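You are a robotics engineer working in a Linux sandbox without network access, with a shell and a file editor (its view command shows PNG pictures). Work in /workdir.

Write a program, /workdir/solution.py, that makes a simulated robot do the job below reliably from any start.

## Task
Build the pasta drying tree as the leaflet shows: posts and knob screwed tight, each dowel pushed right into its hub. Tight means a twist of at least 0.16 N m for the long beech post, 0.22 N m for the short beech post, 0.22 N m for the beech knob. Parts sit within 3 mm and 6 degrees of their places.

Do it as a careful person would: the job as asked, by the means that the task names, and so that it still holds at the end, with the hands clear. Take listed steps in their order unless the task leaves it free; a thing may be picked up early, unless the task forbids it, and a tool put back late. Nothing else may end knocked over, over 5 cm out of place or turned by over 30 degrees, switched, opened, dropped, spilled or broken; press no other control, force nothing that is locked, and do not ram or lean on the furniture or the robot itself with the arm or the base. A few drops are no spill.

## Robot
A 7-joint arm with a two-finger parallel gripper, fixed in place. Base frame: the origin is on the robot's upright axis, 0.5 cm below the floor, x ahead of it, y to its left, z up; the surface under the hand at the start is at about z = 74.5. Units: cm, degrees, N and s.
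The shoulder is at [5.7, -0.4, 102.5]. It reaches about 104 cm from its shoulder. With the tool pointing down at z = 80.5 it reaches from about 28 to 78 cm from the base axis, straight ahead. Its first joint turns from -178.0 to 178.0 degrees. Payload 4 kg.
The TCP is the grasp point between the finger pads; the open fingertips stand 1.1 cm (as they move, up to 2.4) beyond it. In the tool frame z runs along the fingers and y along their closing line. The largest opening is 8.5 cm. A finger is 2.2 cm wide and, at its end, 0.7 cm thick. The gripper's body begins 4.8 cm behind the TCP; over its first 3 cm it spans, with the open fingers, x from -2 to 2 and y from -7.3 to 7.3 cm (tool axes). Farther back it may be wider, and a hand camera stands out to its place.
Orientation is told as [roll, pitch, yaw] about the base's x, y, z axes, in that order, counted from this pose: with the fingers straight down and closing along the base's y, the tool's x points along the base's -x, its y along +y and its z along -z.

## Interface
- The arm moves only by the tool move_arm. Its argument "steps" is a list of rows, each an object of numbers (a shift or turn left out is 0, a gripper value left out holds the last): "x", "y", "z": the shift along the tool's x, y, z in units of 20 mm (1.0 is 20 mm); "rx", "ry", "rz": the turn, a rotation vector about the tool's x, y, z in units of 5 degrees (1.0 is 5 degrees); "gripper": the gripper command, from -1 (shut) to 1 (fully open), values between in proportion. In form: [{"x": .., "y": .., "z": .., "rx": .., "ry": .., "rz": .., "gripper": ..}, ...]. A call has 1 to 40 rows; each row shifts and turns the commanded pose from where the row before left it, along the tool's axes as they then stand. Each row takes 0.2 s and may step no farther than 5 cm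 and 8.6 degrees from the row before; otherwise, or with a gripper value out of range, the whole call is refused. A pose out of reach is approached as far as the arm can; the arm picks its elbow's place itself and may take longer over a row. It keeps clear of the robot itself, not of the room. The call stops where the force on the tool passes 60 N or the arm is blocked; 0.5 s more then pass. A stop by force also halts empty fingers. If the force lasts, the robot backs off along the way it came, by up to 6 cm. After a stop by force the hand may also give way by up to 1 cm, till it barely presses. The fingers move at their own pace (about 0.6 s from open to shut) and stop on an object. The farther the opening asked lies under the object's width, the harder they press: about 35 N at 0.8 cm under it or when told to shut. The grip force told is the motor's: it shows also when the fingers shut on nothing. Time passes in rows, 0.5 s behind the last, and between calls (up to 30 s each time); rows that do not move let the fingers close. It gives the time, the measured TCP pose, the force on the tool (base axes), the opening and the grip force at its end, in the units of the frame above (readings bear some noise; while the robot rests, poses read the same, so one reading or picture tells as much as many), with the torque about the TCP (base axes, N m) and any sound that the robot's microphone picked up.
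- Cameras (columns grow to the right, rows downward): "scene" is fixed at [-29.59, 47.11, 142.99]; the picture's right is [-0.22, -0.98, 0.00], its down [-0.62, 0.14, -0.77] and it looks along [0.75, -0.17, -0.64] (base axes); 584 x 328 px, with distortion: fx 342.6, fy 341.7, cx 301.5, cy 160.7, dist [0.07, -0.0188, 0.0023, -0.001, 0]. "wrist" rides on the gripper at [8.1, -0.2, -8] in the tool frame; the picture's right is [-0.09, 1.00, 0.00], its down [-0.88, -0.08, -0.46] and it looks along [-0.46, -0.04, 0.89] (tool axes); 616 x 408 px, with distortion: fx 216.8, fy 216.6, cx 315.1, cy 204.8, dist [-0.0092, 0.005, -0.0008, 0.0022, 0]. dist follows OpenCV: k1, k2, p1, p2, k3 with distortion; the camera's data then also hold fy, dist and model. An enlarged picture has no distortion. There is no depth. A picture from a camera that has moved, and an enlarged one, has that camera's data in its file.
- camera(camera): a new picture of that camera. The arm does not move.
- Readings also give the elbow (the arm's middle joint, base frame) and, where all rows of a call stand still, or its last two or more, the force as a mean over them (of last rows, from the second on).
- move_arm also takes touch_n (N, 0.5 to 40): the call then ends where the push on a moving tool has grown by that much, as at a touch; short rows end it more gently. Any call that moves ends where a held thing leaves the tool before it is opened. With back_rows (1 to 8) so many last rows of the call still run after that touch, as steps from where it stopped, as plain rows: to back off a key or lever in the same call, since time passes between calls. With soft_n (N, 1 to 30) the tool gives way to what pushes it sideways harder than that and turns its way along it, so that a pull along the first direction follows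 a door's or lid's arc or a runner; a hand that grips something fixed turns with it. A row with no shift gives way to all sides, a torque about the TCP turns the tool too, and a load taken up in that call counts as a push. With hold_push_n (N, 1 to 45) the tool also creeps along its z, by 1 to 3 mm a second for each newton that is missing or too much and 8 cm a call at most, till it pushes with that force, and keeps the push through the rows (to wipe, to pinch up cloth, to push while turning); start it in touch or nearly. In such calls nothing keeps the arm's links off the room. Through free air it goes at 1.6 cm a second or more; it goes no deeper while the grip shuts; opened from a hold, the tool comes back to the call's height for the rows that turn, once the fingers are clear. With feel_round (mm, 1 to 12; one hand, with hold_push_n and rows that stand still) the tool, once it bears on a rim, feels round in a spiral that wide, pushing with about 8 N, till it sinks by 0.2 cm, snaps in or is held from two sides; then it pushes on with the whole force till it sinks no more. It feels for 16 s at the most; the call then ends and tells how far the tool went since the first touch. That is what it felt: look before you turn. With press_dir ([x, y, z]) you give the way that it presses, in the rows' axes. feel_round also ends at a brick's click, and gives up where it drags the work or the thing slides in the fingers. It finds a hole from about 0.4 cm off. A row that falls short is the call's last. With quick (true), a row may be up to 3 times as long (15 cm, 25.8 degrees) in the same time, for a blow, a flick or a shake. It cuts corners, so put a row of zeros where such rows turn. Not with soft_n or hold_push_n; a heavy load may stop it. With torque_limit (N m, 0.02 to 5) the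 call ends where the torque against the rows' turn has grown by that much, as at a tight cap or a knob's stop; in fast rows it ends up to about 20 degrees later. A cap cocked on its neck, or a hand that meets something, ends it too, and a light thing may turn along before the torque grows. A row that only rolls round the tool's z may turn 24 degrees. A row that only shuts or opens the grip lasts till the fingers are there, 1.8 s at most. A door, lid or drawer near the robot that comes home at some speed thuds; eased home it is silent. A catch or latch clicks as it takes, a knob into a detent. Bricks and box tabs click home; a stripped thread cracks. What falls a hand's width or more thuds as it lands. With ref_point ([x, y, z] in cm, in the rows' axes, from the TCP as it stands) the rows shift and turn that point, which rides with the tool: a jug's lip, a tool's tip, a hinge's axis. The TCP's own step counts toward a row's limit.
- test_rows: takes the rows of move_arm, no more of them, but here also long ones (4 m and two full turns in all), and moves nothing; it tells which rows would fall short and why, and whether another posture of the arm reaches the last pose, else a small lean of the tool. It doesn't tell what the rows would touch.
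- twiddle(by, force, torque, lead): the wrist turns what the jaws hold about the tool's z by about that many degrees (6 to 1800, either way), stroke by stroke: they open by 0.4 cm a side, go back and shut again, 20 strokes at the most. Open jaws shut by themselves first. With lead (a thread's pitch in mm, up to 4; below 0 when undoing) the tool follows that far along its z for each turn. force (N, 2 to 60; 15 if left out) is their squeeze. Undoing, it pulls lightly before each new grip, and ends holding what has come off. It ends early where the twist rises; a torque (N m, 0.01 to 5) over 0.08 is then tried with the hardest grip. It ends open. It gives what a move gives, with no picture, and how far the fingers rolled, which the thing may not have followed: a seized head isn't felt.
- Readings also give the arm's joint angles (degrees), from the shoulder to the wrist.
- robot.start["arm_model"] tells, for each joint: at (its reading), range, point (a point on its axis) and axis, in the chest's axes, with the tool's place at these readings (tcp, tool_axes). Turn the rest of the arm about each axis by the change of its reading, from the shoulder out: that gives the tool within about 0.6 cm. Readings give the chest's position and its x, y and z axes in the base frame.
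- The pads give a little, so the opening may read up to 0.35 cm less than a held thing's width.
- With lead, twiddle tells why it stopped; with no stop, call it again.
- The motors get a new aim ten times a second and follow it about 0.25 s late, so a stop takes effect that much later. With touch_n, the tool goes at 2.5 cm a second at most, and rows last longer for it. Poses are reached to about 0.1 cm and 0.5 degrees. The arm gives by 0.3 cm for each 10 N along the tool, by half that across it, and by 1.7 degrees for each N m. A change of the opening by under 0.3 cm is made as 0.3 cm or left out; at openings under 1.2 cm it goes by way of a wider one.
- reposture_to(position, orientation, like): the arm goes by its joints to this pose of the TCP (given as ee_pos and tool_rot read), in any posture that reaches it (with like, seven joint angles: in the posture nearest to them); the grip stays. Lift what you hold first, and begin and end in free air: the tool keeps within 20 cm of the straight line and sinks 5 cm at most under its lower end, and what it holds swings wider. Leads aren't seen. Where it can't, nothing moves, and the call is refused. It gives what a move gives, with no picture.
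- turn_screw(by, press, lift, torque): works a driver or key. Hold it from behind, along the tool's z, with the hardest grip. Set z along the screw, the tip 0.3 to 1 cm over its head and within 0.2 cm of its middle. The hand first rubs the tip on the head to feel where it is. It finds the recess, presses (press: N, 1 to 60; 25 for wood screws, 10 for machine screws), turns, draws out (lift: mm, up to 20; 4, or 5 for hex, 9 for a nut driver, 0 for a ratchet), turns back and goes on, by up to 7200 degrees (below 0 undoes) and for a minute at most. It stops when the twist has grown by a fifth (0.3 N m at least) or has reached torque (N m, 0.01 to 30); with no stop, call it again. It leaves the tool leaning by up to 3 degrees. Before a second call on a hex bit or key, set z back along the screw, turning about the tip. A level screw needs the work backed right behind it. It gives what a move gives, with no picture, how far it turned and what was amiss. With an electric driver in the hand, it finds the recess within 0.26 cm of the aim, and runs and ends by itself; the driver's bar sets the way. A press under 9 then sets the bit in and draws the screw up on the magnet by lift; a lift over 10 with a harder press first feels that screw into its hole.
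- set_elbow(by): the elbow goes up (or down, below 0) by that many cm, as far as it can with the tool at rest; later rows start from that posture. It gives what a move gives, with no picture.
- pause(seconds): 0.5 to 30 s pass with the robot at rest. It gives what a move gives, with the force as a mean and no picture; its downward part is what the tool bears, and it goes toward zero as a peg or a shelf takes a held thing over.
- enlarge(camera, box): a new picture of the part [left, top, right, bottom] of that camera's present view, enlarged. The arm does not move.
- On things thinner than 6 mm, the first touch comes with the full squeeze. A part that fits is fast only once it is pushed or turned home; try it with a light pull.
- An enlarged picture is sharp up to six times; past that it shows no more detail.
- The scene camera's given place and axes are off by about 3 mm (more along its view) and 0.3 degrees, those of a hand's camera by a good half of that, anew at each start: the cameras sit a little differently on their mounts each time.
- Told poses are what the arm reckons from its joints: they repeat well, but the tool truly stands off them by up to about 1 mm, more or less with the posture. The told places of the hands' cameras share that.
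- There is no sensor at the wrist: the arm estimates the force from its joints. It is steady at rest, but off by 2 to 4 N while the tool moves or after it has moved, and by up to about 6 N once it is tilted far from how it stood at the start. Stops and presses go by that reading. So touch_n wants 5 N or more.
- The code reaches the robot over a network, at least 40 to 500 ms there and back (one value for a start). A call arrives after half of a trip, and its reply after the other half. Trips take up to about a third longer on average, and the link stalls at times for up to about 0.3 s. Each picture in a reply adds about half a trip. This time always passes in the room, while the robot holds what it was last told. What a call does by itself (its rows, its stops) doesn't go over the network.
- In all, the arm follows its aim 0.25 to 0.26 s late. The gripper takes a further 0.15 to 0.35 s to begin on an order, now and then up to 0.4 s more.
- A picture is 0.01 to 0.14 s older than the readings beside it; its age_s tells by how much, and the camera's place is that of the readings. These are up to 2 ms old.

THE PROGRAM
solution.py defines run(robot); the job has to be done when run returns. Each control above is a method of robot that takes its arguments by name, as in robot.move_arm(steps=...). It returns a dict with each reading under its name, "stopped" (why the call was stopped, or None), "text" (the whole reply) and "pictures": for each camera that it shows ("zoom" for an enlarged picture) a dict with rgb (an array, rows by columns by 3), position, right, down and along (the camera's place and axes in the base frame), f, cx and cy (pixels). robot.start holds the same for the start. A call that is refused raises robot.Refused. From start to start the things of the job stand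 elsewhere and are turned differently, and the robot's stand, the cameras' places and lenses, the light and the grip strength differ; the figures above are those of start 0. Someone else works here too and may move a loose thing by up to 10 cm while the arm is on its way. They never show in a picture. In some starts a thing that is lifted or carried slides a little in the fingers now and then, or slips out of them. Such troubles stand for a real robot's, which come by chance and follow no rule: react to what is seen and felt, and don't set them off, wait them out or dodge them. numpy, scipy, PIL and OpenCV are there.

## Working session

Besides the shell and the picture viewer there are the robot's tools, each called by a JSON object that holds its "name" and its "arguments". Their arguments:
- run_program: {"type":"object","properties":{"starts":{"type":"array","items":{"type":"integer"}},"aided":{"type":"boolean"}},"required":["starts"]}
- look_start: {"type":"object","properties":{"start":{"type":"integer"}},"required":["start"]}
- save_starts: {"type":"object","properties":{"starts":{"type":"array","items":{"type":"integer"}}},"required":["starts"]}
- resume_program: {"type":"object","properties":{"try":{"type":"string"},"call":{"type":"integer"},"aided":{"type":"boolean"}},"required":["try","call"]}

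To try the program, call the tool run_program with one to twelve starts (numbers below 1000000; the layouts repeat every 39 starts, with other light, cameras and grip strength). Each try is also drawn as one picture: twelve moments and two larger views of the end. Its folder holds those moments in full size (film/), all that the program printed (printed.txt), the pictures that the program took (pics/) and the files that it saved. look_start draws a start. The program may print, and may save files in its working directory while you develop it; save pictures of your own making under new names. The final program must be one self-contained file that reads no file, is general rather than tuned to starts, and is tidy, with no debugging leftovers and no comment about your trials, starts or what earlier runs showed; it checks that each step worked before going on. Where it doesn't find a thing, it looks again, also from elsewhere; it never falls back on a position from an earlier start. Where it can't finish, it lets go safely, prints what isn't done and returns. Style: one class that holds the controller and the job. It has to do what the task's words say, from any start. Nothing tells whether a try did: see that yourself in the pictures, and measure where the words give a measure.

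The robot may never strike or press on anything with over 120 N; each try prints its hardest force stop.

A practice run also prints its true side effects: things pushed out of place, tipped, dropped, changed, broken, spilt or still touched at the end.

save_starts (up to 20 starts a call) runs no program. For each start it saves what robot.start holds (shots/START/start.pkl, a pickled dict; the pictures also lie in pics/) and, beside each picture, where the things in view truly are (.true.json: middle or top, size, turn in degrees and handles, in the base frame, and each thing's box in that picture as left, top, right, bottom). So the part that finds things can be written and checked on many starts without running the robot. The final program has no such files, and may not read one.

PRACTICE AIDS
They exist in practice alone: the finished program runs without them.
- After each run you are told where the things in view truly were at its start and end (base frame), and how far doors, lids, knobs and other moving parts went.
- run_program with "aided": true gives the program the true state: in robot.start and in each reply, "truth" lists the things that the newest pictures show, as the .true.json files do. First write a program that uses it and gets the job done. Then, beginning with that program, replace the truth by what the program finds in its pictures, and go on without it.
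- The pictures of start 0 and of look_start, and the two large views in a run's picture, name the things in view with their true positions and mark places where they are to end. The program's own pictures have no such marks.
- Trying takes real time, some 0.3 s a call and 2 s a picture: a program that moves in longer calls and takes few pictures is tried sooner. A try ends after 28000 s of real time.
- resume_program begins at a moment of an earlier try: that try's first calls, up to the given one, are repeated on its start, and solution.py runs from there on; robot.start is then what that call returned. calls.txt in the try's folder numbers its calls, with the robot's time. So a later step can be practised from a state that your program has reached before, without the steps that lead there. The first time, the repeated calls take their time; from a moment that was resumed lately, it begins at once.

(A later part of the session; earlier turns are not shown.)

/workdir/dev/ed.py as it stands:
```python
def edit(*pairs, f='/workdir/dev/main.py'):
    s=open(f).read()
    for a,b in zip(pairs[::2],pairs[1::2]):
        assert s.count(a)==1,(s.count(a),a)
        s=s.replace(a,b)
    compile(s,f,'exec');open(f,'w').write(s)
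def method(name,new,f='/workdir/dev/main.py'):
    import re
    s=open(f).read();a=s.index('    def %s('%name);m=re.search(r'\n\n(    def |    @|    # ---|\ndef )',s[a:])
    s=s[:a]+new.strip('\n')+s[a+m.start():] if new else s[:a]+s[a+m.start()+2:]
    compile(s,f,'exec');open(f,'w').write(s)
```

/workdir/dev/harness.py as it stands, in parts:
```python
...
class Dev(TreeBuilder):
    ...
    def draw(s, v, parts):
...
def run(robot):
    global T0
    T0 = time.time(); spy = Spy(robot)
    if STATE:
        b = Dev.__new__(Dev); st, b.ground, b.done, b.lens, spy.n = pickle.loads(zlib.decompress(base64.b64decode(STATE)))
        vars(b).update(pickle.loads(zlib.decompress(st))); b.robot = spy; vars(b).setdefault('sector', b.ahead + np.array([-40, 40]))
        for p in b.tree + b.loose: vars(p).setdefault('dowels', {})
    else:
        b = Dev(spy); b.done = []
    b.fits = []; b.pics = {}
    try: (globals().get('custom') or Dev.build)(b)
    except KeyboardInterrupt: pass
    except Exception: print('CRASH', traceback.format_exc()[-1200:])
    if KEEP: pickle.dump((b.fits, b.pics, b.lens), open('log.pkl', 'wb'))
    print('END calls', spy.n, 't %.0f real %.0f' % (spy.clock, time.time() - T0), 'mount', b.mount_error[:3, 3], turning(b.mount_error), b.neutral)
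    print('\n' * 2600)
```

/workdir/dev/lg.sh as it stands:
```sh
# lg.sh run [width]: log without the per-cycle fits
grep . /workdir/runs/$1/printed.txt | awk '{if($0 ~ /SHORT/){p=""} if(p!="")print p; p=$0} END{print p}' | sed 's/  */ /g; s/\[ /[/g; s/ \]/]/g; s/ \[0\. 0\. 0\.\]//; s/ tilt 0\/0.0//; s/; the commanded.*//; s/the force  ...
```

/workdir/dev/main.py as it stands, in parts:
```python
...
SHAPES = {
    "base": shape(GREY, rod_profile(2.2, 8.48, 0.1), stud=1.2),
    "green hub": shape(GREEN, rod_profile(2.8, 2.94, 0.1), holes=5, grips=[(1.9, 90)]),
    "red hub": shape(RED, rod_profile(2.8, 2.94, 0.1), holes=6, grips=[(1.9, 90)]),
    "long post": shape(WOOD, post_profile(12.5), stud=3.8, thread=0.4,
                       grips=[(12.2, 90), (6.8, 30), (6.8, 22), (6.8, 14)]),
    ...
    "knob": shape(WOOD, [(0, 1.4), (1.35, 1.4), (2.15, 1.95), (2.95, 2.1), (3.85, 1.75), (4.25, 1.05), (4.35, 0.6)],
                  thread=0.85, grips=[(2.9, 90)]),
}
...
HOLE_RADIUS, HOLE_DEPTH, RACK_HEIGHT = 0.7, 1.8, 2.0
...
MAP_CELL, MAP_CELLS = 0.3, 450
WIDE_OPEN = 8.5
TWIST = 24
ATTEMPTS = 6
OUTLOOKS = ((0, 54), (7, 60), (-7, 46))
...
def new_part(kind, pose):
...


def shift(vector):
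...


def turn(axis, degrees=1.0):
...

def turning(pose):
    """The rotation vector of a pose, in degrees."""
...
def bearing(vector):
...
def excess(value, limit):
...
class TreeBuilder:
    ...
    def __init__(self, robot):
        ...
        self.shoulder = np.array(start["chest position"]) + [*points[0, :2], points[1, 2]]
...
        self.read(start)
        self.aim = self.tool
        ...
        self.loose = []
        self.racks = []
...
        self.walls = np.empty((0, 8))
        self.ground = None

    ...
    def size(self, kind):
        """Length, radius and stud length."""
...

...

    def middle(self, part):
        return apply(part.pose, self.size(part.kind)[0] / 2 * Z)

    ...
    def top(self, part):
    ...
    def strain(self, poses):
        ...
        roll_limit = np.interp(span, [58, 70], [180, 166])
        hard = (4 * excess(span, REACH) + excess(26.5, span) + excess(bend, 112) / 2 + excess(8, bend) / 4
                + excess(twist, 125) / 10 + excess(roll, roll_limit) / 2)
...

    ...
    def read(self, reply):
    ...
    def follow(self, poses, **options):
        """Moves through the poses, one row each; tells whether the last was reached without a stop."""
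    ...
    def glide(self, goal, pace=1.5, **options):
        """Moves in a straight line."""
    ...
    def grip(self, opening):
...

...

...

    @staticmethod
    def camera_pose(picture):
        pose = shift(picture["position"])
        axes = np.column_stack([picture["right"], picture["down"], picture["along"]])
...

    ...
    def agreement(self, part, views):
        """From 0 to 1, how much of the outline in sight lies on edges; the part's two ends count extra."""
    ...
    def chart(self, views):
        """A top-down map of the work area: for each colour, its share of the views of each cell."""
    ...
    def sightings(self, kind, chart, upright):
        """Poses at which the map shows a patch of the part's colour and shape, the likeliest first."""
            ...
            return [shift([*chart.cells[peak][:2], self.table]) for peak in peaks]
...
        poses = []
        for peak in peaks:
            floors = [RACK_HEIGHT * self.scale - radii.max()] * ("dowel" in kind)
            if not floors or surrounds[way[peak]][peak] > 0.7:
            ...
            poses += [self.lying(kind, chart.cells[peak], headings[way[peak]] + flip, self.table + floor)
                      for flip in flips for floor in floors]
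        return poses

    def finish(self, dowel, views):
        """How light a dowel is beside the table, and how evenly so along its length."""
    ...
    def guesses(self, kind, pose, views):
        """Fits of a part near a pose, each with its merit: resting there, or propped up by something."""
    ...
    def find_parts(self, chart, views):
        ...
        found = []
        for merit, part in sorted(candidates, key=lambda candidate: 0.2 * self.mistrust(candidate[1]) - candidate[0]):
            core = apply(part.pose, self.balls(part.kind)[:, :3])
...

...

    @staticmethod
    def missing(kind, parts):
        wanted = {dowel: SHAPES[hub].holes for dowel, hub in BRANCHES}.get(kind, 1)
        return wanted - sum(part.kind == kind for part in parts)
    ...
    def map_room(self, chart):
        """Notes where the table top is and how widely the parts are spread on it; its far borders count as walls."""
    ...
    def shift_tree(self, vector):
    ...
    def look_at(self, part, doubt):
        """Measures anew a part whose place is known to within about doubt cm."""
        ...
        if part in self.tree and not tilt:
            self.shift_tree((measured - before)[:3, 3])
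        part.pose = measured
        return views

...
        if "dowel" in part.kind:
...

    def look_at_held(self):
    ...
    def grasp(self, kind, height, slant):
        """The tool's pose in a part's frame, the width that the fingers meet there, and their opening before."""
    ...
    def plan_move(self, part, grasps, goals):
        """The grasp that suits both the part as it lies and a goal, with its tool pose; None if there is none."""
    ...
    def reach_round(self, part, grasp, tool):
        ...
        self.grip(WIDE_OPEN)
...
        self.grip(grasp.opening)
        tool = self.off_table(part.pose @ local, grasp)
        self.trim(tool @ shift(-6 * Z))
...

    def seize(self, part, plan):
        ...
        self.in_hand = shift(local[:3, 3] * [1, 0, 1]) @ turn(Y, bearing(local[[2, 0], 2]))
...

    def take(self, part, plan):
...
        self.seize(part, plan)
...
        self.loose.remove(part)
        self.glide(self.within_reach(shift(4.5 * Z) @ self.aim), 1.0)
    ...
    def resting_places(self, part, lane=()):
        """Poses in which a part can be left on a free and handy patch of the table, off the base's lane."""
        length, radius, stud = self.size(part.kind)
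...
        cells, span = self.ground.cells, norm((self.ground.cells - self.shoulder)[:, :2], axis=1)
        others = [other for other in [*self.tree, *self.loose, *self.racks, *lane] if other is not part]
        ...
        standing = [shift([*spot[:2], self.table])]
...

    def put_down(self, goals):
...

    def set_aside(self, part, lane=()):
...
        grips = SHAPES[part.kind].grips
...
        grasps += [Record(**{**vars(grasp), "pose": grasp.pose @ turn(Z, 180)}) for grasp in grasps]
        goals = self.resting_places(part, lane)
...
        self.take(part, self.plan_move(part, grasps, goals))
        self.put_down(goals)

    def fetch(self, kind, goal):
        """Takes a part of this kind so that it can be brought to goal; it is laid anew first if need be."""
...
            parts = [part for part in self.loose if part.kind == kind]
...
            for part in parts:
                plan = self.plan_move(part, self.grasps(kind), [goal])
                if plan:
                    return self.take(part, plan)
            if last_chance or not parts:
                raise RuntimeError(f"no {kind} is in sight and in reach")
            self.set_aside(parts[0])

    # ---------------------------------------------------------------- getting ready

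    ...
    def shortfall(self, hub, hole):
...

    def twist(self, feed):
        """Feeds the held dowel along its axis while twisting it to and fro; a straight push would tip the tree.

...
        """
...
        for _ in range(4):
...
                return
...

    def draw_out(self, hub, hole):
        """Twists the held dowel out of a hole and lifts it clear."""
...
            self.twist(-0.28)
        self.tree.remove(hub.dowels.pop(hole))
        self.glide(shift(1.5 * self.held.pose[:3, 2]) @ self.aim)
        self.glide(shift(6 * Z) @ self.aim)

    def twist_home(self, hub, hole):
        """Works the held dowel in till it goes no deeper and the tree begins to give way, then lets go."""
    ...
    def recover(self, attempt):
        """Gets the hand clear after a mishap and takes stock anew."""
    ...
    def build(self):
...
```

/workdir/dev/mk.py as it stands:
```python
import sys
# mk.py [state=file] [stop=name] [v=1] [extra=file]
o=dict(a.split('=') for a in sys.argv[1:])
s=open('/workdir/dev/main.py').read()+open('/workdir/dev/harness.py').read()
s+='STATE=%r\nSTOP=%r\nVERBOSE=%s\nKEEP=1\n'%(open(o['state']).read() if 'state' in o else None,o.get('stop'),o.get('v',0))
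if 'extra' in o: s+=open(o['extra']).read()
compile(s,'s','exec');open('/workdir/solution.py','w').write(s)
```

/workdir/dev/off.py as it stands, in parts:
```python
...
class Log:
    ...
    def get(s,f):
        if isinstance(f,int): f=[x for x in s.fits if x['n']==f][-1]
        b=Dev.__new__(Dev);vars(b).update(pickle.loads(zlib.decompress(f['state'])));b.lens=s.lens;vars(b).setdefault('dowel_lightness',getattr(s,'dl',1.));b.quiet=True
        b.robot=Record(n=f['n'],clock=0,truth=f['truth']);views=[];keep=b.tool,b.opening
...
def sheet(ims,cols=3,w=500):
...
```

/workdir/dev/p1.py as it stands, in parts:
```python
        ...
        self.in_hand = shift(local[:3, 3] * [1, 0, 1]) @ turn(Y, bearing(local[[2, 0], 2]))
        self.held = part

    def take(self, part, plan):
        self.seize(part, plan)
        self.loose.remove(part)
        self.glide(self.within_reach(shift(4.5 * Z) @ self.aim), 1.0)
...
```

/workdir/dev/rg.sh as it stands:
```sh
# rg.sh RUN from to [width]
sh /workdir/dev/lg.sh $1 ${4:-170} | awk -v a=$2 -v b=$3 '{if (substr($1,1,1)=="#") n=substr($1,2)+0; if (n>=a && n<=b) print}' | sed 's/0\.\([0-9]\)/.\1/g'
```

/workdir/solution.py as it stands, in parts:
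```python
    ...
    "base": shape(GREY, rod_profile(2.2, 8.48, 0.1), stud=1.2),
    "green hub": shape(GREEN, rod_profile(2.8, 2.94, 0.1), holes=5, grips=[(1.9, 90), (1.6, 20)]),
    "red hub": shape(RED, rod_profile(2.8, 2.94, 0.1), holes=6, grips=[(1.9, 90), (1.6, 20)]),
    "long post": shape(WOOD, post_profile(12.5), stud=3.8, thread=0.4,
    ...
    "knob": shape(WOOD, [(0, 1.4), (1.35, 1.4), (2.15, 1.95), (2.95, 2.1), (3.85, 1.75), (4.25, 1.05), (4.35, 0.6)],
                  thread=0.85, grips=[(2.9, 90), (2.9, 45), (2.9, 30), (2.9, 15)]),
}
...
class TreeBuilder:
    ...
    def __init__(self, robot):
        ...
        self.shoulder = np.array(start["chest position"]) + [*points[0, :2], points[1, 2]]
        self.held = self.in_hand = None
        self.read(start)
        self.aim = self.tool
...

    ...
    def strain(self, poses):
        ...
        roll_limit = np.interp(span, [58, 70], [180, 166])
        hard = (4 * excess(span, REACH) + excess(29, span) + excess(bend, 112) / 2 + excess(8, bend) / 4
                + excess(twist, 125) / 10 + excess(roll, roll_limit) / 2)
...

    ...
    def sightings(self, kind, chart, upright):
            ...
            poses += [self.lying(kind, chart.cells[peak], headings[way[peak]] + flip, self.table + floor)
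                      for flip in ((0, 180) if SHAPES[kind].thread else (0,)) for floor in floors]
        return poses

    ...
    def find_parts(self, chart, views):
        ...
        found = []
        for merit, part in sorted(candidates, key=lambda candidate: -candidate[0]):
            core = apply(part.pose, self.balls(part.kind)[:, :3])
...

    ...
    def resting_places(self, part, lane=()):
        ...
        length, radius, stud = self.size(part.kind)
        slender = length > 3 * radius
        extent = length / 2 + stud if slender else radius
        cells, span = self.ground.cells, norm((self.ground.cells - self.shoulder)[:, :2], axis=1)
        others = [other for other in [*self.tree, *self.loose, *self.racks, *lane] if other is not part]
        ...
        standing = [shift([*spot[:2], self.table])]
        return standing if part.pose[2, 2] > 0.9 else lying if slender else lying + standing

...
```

```bash
cd /workdir && cat > /tmp/e1.py <<'E'
import sys; sys.path.insert(0,'/workdir/dev')
from ed import *
edit(
'holes=5, grips=[(1.9, 90), (1.6, 20)])','holes=5, grips=[(1.9, 90)])',
'holes=6, grips=[(1.9, 90), (1.6, 20)])','holes=6, grips=[(1.9, 90)])',
'grips=[(2.9, 90), (2.9, 45), (2.9, 30), (2.9, 15)])','grips=[(2.9, 90)])',
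'excess(29, span)','excess(26.5, span)',
'''        self.racks = []
''','''        self.racks = []
        self.letdowns = []
''',
'''        self.held = self.in_hand = None
''','''        self.held = self.in_hand = self.swing = None
''',
'''        poses = []
        for peak in peaks:
''','''        flips = [0] if not SHAPES[kind].thread else range(0, 360, 180 if self.slender(kind) else 30)
        poses = []
        for peak in peaks:
''',
'''                      for flip in ((0, 180) if SHAPES[kind].thread else (0,)) for floor in floors]''',
'''                      for flip in flips for floor in floors]''',
'''    def middle(self, part):
''','''    def slender(self, kind):
        length, radius, _ = self.size(kind)
        return length > 3 * radius

    def middle(self, part):
''',
'''key=lambda candidate: -candidate[0]):''','''key=lambda candidate: 0.2 * self.mistrust(candidate[1]) - candidate[0]):''',
'''    @staticmethod
    def missing(kind, parts):
''','''    def mistrust(self, part):
        """How often the hand has reached in vain for such a part in this very pose."""
        return sum(other.kind == part.kind and norm(self.middle(other) - self.middle(part)) < 1.5
                   and abs(other.pose[:3, 2] @ part.pose[:3, 2]) > 0.95 for other in self.letdowns)

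    @staticmethod
    def missing(kind, parts):
''',
'''            self.shift_tree((measured - before)[:3, 3])
        part.pose = measured
''','''            self.shift_tree((measured - before)[:3, 3])
        part.pose = measured
        return views

    def genuine(self, part, views):
        """Whether close views bear out what the survey took a loose part for."""
        if "dowel" in part.kind:
            return np.prod(self.finish(part, views)) > 0.5 * self.dowel_lightness
        return self.agreement(part, views) > 0.6
''',
'''        self.look_at(part, 0.4)
        self.grip(grasp.opening)
''','''        views = self.look_at(part, 0.4)
        if part in self.loose and not self.genuine(part, views):
            raise RuntimeError(f"the {part.kind} looks wrong from close by")
        self.grip(grasp.opening)
''',
'''        self.held = part

    def take(self, part, plan):
        self.seize(part, plan)
''','''        self.held, self.swing = part, [TWIST, -TWIST]

    def take(self, part, plan):
        self.letdowns.append(new_part(part.kind, part.pose))
        self.seize(part, plan)
        self.letdowns.pop()
''',
'''WIDE_OPEN = 8.5
''','''WIDE_OPEN = 8.5
TWIST = 24
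''',
'''        slender = length > 3 * radius
        extent = length / 2 + stud if slender else radius
''','''        extent = length / 2 + stud if self.slender(part.kind) else radius
''',
'''        return standing if part.pose[2, 2] > 0.9 else lying if slender else lying + standing''',
'''        return standing if part.pose[2, 2] > 0.9 else lying if self.slender(part.kind) else standing + lying''',
)
method('set_aside','''
    def set_aside(self, part, lane=()):
        """Moves a part to a free and handy patch of the table; a stubby one is stood upright if it can be."""
        grips = SHAPES[part.kind].grips
        grips = grips[:1] + [(grips[-1][0], slant) for slant in (0, -12, 12, -24, 24, 45)]
        grasps = [self.grasp(part.kind, *grip) for grip in grips]
        grasps += [Record(**{**vars(grasp), "pose": grasp.pose @ turn(Z, 180)}) for grasp in grasps]
        goals = self.resting_places(part, lane)
        if not self.slender(part.kind) and self.plan_move(part, grasps, goals[:1]):
            del goals[1:]
        self.take(part, self.plan_move(part, grasps, goals))
        self.put_down(goals)
''')
method('fetch','''
    def fetch(self, kind, goal):
        """Takes a part of this kind so that it can be brought to goal; it is laid anew first if need be."""
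        for last_chance in (False, False, True):
            parts = [part for part in self.loose if part.kind == kind]
            parts.sort(key=lambda part: (self.mistrust(part), norm(self.middle(part) - self.top(self.tree[0]))))
            for part in parts:
                plan = self.plan_move(part, self.grasps(kind), [goal])
                if plan:
                    return self.take(part, plan)
            if last_chance or not parts:
                raise RuntimeError(f"no {kind} is in sight and in reach")
            self.set_aside(parts[0])
''')
method('twist','''
    def twist(self, feed):
        """Feeds the held dowel along its axis while twisting it to and fro; a straight push would tip the tree.

        Where the arm cannot swing all the way to one side, the swing is cut down on that side.
        """
        start, share = self.aim @ self.in_hand, np.linspace(0, 1, 17)[1:]
        for _ in range(4):
            angles = np.interp(share, [0, 0.25, 0.75, 1], [0, *self.swing, 0])
            if self.follow(start @ shift(np.outer(-feed * share, Z)) @ turn(Z, angles) @ inv(self.in_hand)):
                return
            reached = turning(inv(start) @ self.held.pose)[2]
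            self.swing[int(reached < 0)] = 0.7 * reached
            self.glide(start @ inv(self.in_hand), 0.3)
        raise RuntimeError(f"the arm cannot twist the {self.held.kind}")
''')
method('draw_out','''
    def draw_out(self, hub, hole):
        """Twists the held dowel out of a hole and lifts it clear."""
        for _ in np.arange(self.shortfall(hub, hole), HOLE_DEPTH * self.scale + 1, 0.28):
            self.twist(-0.28)
        self.tree.remove(hub.dowels.pop(hole))
        self.glide(shift(1.5 * self.held.pose[:3, 2]) @ self.aim)
        self.glide(shift(6 * Z) @ self.aim)
''')
E
python /tmp/e1.py && cd dev && cat sv.py && python sv.py 034_start23 2>&1 | cut -c1-300
```

```text
# replay surveys: sv.py run:n ...   (no n: all)
from off import *
ims=[]
for a in sys.argv[1:]:
    run,*ns=a.split(':'); L=Log(run)
    for f in L.fits:
        if f['kind']!='survey' or (ns and str(f['n']) not in ns): continue
        b,_,views,f=L.get(f); t=time.time(); ch=b.chart(views); b.map_room(ch)
        T=[t for g in L.fits if abs(g['n']-f['n'])<130 for t in g['truth']]
        b.robot.truth=f['truth']+list(T)
        found=TreeBuilder.find_parts(b,ch,views); k=found+b.tree+[b.held]*bool(b.held)
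        o=[];D=[p for p in found if 'dowel' in p.kind]
        if len(D)>8: L.dl=np.median([b.finish(p,views)[0] for p in D])
        for p in found:
            e=b.terr(p); m=b.agreement(p,views)*b.likeness(p,views)
            if m<.68 or e and np.abs(np.array(e[5:e.index(']')].split(),float)).max()>.6: o.append('%s %.2f %s %s'%(p.kind,m,b.middle(p).round(1),e[:e.find(']')+1]))
        (o or any(b.missing(q,k) for q in SHAPES)) and print(run,f['n'],len(found),{q:b.missing(q,k) for q in SHAPES if b.missing(q,k)} or '',*o,'%.0fs'%(time.time()-t))
        ims+=[b.draw(v,found) for v in views]
sheet(ims[:9],w=616)
Traceback (most recent call last):
  File "/workdir/dev/sv.py", line 11, in <module>
    found=TreeBuilder.find_parts(b,ch,views); k=found+b.tree+[b.held]*bool(b.held)
  File "<string>", line 674, in find_parts
  File "<string>", line 674, in <lambda>
  File "<string>", line 687, in mistrust
AttributeError: 'Dev' object has no attribute 'letdowns'
```

```bash
cd /workdir/dev && sed -i "s/b.quiet=True$/b.quiet=True;vars(b).setdefault('letdowns',[])/" off.py && sed -i "s/vars(b).setdefault('sector', b.ahead + np.array(\[-40, 40\]))/vars(b).setdefault('letdowns', [])/" harness.py && cat > t18.py <<'E'
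# knob candidates in surveys
from off import *
for a in sys.argv[1:]:
    run,*ns=a.split(':'); L=Log(run)
    for f in L.fits:
        if f['kind']!='survey' or (ns and str(f['n']) not in ns): continue
        b,_,views,f=L.get(f); ch=b.chart(views); b.map_room(ch); t=time.time()
        C=[g for up in (False,True) for pose in b.sightings('knob',ch,up) for g in b.guesses('knob',pose,views)]
        C.sort(key=lambda c:-c[0])
        print(run,f['n'],'%.0fs'%(time.time()-t),*['| %.2f %s h%.0f z%.2f'%(m,b.middle(p).round(1),bearing(p.pose[:3,2]),p.pose[2,2]) for m,p in C[:2]+[c for c in C if c[1].pose[2,2]>.99][:1]+[c for c in C if c[1].pose[2,2]<.99][:1]])
        ims=[b.draw(v,[C[0][1]]) for v in views]
sheet(ims,w=616)
E
python t18.py 034_start23
```

```text
034_start23 36 3s | 1.00 [ 27.6 -16.4  76.9] h0 z1.00 | 0.85 [ 27.5 -16.3  76.7] h153 z0.25 | 1.00 [ 27.6 -16.4  76.9] h0 z1.00 | 0.85 [ 27.5 -16.3  76.7] h153 z0.25
034_start23 108 3s | 0.99 [ 27.6 -16.4  76.9] h0 z1.00 | 0.91 [ 47.3 -17.   77.2] h0 z1.00 | 0.99 [ 27.6 -16.4  76.9] h0 z1.00 | 0.84 [ 27.5 -16.2  76.7] h151 z0.25
034_start23 186 3s | 0.99 [48.   0.1 76.7] h-151 z0.25 | 0.97 [48.   0.1 76.7] h-159 z0.25 | 0.90 [ 47.3 -16.8  77.1] h0 z1.00 | 0.99 [48.   0.1 76.7] h-151 z0.25
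034_start23 204 3s | 0.97 [48.   0.  76.7] h-151 z0.25 | 0.92 [48.   0.  76.7] h-163 z0.25 | 0.91 [ 47.2 -16.9  77. ] h0 z1.00 | 0.97 [48.   0.  76.7] h-151 z0.25
034_start23 222 3s | 0.99 [48.   0.1 76.7] h-151 z0.25 | 0.98 [48.   0.1 76.7] h-157 z0.25 | 0.83 [48.1  0.1 77. ] h0 z1.00 | 0.99 [48.   0.1 76.7] h-151 z0.25
034_start23 254 3s | 0.89 [ 47.3 -16.8  77.1] h0 z1.00 | 0.72 [ 47.4 -17.   79.1] h-131 z0.06 | 0.89 [ 47.3 -16.8  77.1] h0 z1.00 | 0.72 [ 47.4 -17.   79.1] h-131 z0.06
034_start23 267 3s | 0.90 [ 47.2 -16.8  77. ] h0 z1.00 | 0.63 [ 48.5 -53.1  76.7] h-67 z0.25 | 0.90 [ 47.2 -16.8  77. ] h0 z1.00 | 0.63 [ 48.5 -53.1  76.7] h-67 z0.25
```

View /workdir/view/a.png

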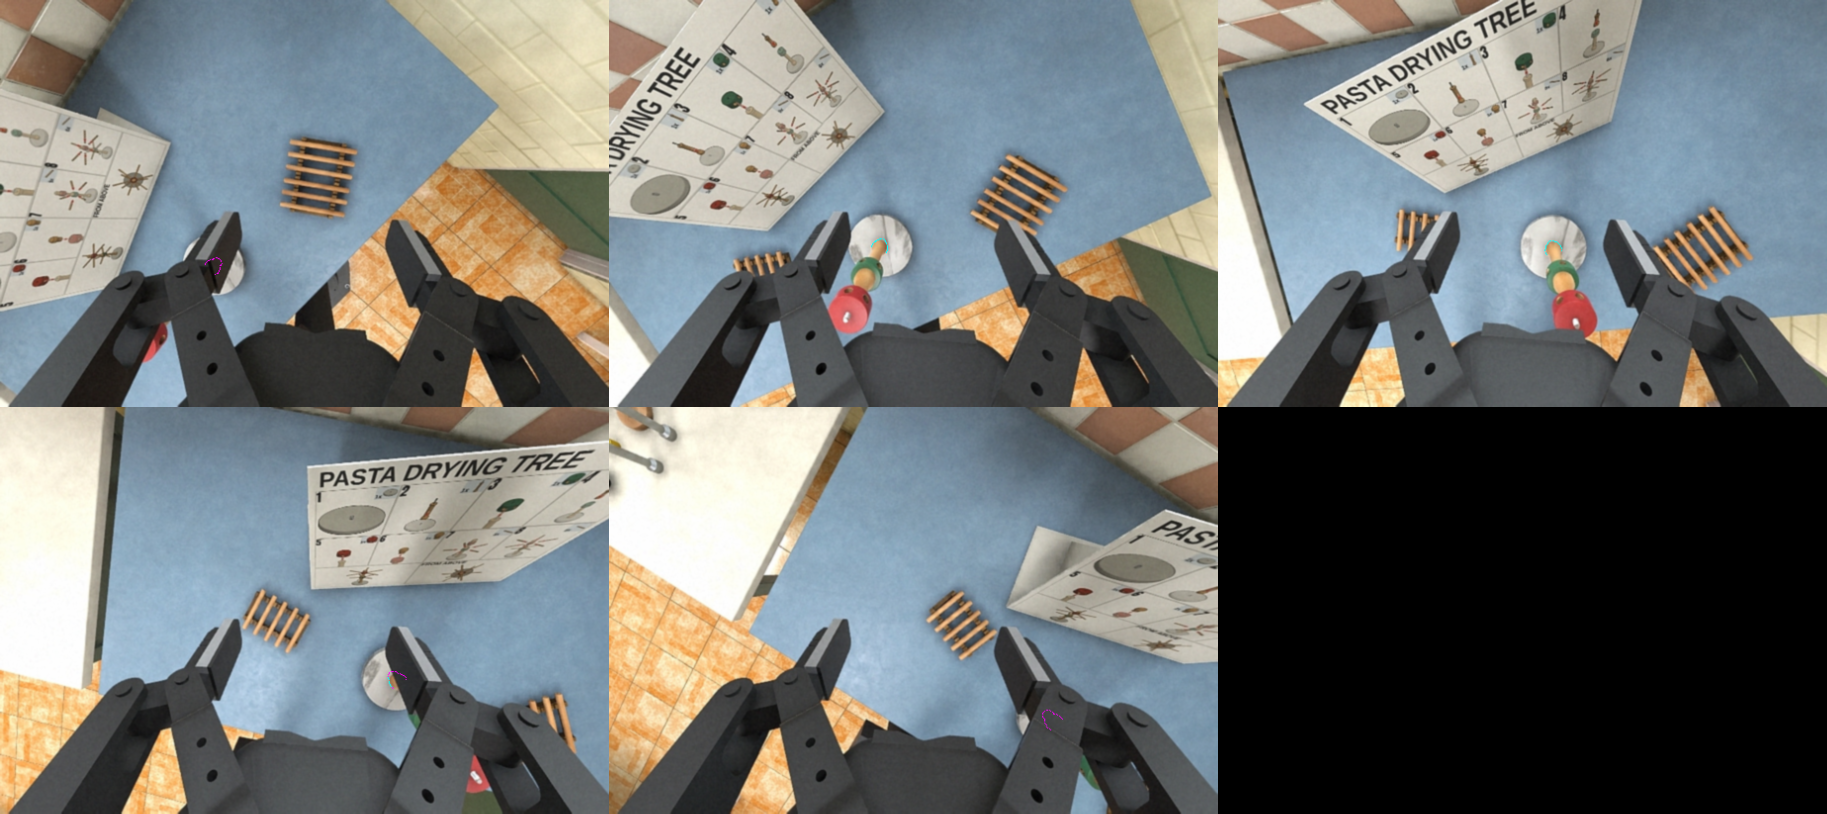

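```bash
cd /workdir && ls runs/034_start23/*.b64 runs/034_start27/*.b64 | tr '\n' ' ' && cat > dev/rec.py <<'E'
def custom(b):
    b.read(b.robot.start); b.aim = b.tool; b.recover(1); b.build()
E
python dev/mk.py state=$(ls runs/034_start23/state_stack_redhub_*.b64) stop=stack_knob extra=dev/rec.py
```

```text
runs/034_start23/state_get_bearings_36.b64 runs/034_start23/state_place_base_36.b64 runs/034_start23/state_stack_greenhub_90.b64 runs/034_start23/state_stack_longpost_70.b64 runs/034_start23/state_stack_redhub_163.b64 runs/034_start23/state_stack_shortpost_142.b64 runs/034_start23/state_withdraw_271.b64 runs/034_start27/state_add_branch_longdowel_redhub_0_472.b64 runs/034_start27/state_add_branch_longdowel_redhub_3_1220.b64 runs/034_start27/state_add_branch_longdowel_redhub_4_1260.b64 runs/034_start27/state_add_branch_longdowel_redhub_5_1295.b64 runs/034_start27/state_add_branch_shortdowel_greenhub_0_282.b64 runs/034_start27/state_add_branch_shortdowel_greenhub_1_318.b64 runs/034_start27/state_add_branch_shortdowel_greenhub_2_355.b64 runs/034_start27/state_add_branch_shortdowel_greenhub_3_392.b64 runs/034_start27/state_add_branch_shortdowel_greenhub_4_431.b64 runs/034_start27/state_get_bearings_33.b64 runs/034_start27/state_place_base_57.b64 runs/034_start27/state_stack_greenhub_112.b64 runs/034_start27/state_stack_knob_214.b64 runs/034_start27/state_stack_longpost_92.b64 runs/034_start27/state_stack_redhub_179.b64 runs/034_start27/state_stack_shortpost_159.b64 runs/034_start27/state_withdraw_1096.b64 runs/034_start27/state_withdraw_1296.b64 runs/034_start27/state_withdraw_852.b64 
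```

{"name": "resume_program", "arguments": {"try": "034_start23", "call": 172, "aided": true}}

```text
start 23: the program ran to its end; ended at 921 s after 62 calls; force stops 0; side effects: none; picture: runs/035_start23/film.png
truly, at the start (base frame, cm): marble base middle [47.3, -17.4, 76.4], turned -99.0 degrees; green hub middle [40.2, -31.7, 76.1], turned -102.0 degrees; short dowel middle [58.8, 19.9, 76.7], turned -110.0 degrees; short dowel middle [57.7, 17.0, 76.7], turned -110.0 degrees; short dowel middle [56.7, 14.2, 76.7], turned -110.0 degrees; short dowel middle [55.7, 11.4, 76.7], turned -110.0 degrees; short dowel middle [54.6, 8.5, 76.7], turned -110.0 degrees; red hub middle [35.4, 4.6, 76.1], turned 3.0 degrees; long dowel middle [36.7, -44.1, 76.7], turned -62.0 degrees; long dowel middle [38.1, -46.8, 76.7], turned -62.0 degrees; long dowel middle [39.4, -49.2, 76.7], turned -62.0 degrees; long dowel middle [40.9, -52.1, 76.7], turned -62.0 degrees; long dowel middle [42.4, -54.7, 76.7], turned -62.0 degrees; long dowel middle [43.7, -57.2, 76.7], turned -62.0 degrees; long beech post middle [56.9, -29.3, 76.5], turned 73.0 degrees; short beech post middle [53.0, -3.2, 76.5], turned -175.0 degrees
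truly, at the end (base frame, cm): marble base middle [47.2, -16.7, 76.4], turned -131.0 degrees; green hub middle [47.1, -16.7, 90.0], turned -95.0 degrees; short dowel middle [58.8, 19.9, 76.7], turned -110.0 degrees; short dowel middle [57.7, 17.0, 76.7], turned -110.0 degrees; short dowel middle [56.7, 14.2, 76.7], turned -110.0 degrees; short dowel middle [55.7, 11.4, 76.7], turned -110.0 degrees; short dowel middle [54.6, 8.5, 76.7], turned -110.0 degrees; red hub middle [47.1, -16.7, 99.7], turned -38.0 degrees; long dowel middle [36.7, -44.1, 76.7], turned -62.0 degrees; long dowel middle [38.1, -46.8, 76.7], turned -62.0 degrees; long dowel middle [39.4, -49.2, 76.7], turned -62.0 degrees; long dowel middle [40.9, -52.1, 76.7], turned -62.0 degrees; long dowel middle [42.4, -54.7, 76.7], turned -62.0 degrees; long dowel middle [43.7, -57.2, 76.7], turned -62.0 degrees; long beech post middle [47.2, -16.7, 84.6], turned -158.0 degrees; short beech post middle [47.2, -16.7, 96.7], turned 18.0 degrees
```

```bash
cd /workdir && sh dev/rg.sh 035_start23 0 900 150 | awk '!/fit knob/ || !seen[$1]++'; python dev/mk.py state=runs/034_start27/state_add_branch_longdowel_redhub_0_472.b64 stop=add_branch_longdowel_redhub_1
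```

```text
 #177 t646 fit base .87 d [-0. -.06 0.] ERR [-.04 .09 .1] S .940/.941
 #177 t646 survey 12 missing {}
== stack_knob call 177 t 646 real 26
 #177 t646 plan knob [48. .1 76.7] None
 #177 t646 plan knob [48. .1 76.7] ('cost .65', 6, [-20, 38, 0, 135, -114, 28, -22])
 #177 t646 plan knob [48. .1 76.7] ('cost .65', 6, [-20, 38, 0, 135, -114, 28, -22])
 #179 t663 fit knob .94 d [.07 .21 .08] [0. -0. .7] 
 #183 t671 fit knob .70 d [.36 .11 -.01] [0. -0. -.1] 
 #185 t676 took knob 3.92 3.93 42.6
 #189 t689 plan knob [47.6 .1 76.9] ('cost .08', 0, [0, 38, 0, 112, 0, 30, 0])
 #192 t696 fit knob .97 d [.38 -.24 .06] 
 #196 t704 fit knob .98 d [-.02 0. .01] 
 #198 t708 took knob 3.88 3.93 42.3
 #200 t713 fit red hub .97 d [-.01 .01 -.01] ERR [-.06 .13 .15]
 #202 t716 fit knob .79 d [.04 -.03 -.05] [0. -.3 -0.] 
 #206 t723 move_arm [47.18 -16.85 104.53] F [1. 1. 6.] q [-26 19 -5 84 2 77 1] []
 #207 t728 move_arm [47.27 -16.88 104.48] F [0. 2. 10.] q [-5 20 24 84 -8 78 -137] []
 #207 t728 SET knob [-.02 -.07 -.19] F [.1, 1.8, 9.9]
 #210 t738 at [47.3 -17. 113.5] off [.09 .14 .57] [-.1 -.5 -.1] q [-22 19 1 67 0 94 0] [-22 19 0 67 0 94 0]
 #212 t740 fit knob .96 d [.05 -.04 -.09] 
 #214 t742 fit knob .97 d [-.02 -.01 -.06] 
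 #218 t814 twiddle [47.21 -16.89 104.41] F [0. 0. -1.] q [7 22 42 84 -14 79 -157] ['fingers rolled: 89.0', 'strokes: 6']
 #219 t878 twiddle [47.22 -16.76 104.16] F [-0. 0. 1.] q [24 37 84 85 -36 90 -176] ['fingers rolled: 76.0', 'strokes: 5']
 #220 t904 twiddle [47.07 -16.69 104.16] F [-0. 1. -1.] q [16 25 58 86 -21 81 -112] ['fingers rolled: 71.0', 'strokes: 3', 'stopped: the twist at the 
 #221 t916 twiddle [47.06 -16.64 104.17] F [-0. 0. 0.] q [16 26 59 86 -22 81 -118] ['fingers rolled: 2.0', 'strokes: 2', 'stopped: the twist at the wr
 #225 t921 fit knob .93 d [-.19 .26 .03] 
END calls 225 t 921 real 306 mount [.07 -.17 -.03] [.01 .05 .01] [.01 -.03]
```

{"name": "resume_program", "arguments": {"try": "034_start27", "call": 472, "aided": true}}

```text
start 27: the program ran to its end; ended at 1446 s after 38 calls; force stops 0; side effects: none; picture: runs/036_start27/film.png
truly, at the start (base frame, cm): marble base middle [41.4, 52.3, 75.0], turned 150.0 degrees; green hub middle [49.5, 32.6, 74.7], turned -69.0 degrees; short dowel middle [2.5, 69.4, 75.3], turned -23.0 degrees; short dowel middle [5.2, 68.2, 75.3], turned -23.0 degrees; short dowel middle [7.7, 67.1, 75.3], turned -23.0 degrees; short dowel middle [10.7, 65.9, 75.3], turned -23.0 degrees; short dowel middle [13.2, 64.8, 75.3], turned -23.0 degrees; red hub middle [27.7, 36.5, 74.7], turned -39.0 degrees; long dowel middle [58.4, 32.5, 75.3], turned -37.0 degrees; long dowel middle [60.8, 30.7, 75.3], turned -37.0 degrees; long dowel middle [63.1, 28.9, 75.3], turned -37.0 degrees; long dowel middle [65.5, 27.1, 75.3], turned -37.0 degrees; long dowel middle [67.9, 25.3, 75.3], turned -37.0 degrees; long dowel middle [70.2, 23.5, 75.3], turned -37.0 degrees; long beech post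 middle [52.9, 44.3, 75.1], turned -129.0 degrees; short beech post middle [28.7, 62.6, 75.1], turned 85.0 degrees
truly, at the end (base frame, cm): marble base middle [32.1, 40.3, 75.0], turned 140.0 degrees; green hub middle [32.1, 40.3, 88.4], turned -42.0 degrees; short dowel middle [36.9, 36.0, 88.4], turned 48.0 degrees; short dowel middle [25.7, 41.0, 88.4], turned 84.0 degrees; short dowel middle [30.9, 46.6, 88.4], turned 11.0 degrees; short dowel middle [37.7, 43.5, 88.4], turned -61.0 degrees; short dowel middle [29.4, 34.5, 88.4], turned 155.0 degrees; red hub middle [32.1, 40.3, 97.9], turned -56.0 degrees; long dowel middle [36.1, 48.1, 97.8], turned -27.0 degrees; long dowel middle [28.3, 32.5, 97.9], turned 154.0 degrees; long dowel middle [63.0, 29.0, 75.3], turned -37.0 degrees; long dowel middle [65.4, 27.2, 75.3], turned -37.0 degrees; long dowel middle [67.7, 25.3, 75.3], turned -37.0 degrees; long dowel middle [70.1, 23.5, 75.3], turned -37.0 degrees; long beech post middle [32.1, 40.3, 83.0], turned 97.0 degrees; short beech post middle [32.1, 40.3, 94.9], turned -61.0 degrees
```

```bash
cd /workdir && sh dev/rg.sh 036_start27 0 900 220 | awk '!/fit / || !seen[$1]++'
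```

```text
== add_branch_longdowel_redhub_1 call 472 t 0 real 0
 #472 t0 plan long dowel [6.7 3.8 75.3] ('cost .62', 0, [37, 59, 0, 65, 19, 59, 5])
 #474 t1376 fit long dowel .89 d [-.05 .06 -.03] [.1 -.1 -.3] ERR [-.04 -.01 .03] tilt 90/89.9
 #478 t1384 fit long dowel .87 d [-.01 -.01 -0.] [0. -0. 0.] ERR [-.05 -.01 .03] tilt 90/89.9
 #480 t1388 took long dowel 1.09 1.11 33.7
 #484 t1399 fit long dowel .74 d [.02 -.01 .03] [0. .2 .1] ERR [.01 .05 .03] tilt 90/89.8
 #486 t1402 fit red hub .90 d [.04 .01 -0.] ERR [-.01 -.01 .06] yaw -.4
 #501 t1433 SHORT -.01/.17 pos [-.08 .07 -.18] F [-.7 -1.1 2.9] m .87 true .05
 #507 t1442 fit red hub .85 d [-.06 .06 0.] ERR [.03 .05 .06] yaw -.4
 #510 t1445 fit long dowel .97 d [0. -0. .06] [.2 .3 0.] ERR [-.02 .01 .1] tilt 90/89.7
 #510 t1445 GAP .06 true .01 pitch .3
END calls 510 t 1445 real 155 mount [.07 .02 -.26] [.04 .01 -0.] [-.04 -.1]
```

```bash
cd /workdir && grep -c "out of reach" runs/036_start27/printed.txt; python dev/sm.py -a 036_start27 | cut -c1-400; cp dev/main.py dev/main_037.py; python dev/mk.py
```

```text
1
-- 036_start27
long1@472 g0/.62 {#490 out of reach, approached as far as t}|95,3|60,19|26,15|1,25|-1,17 G6/1p3 END calls 510 t 1445 real 155 
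gaps 6/1p3:5
```

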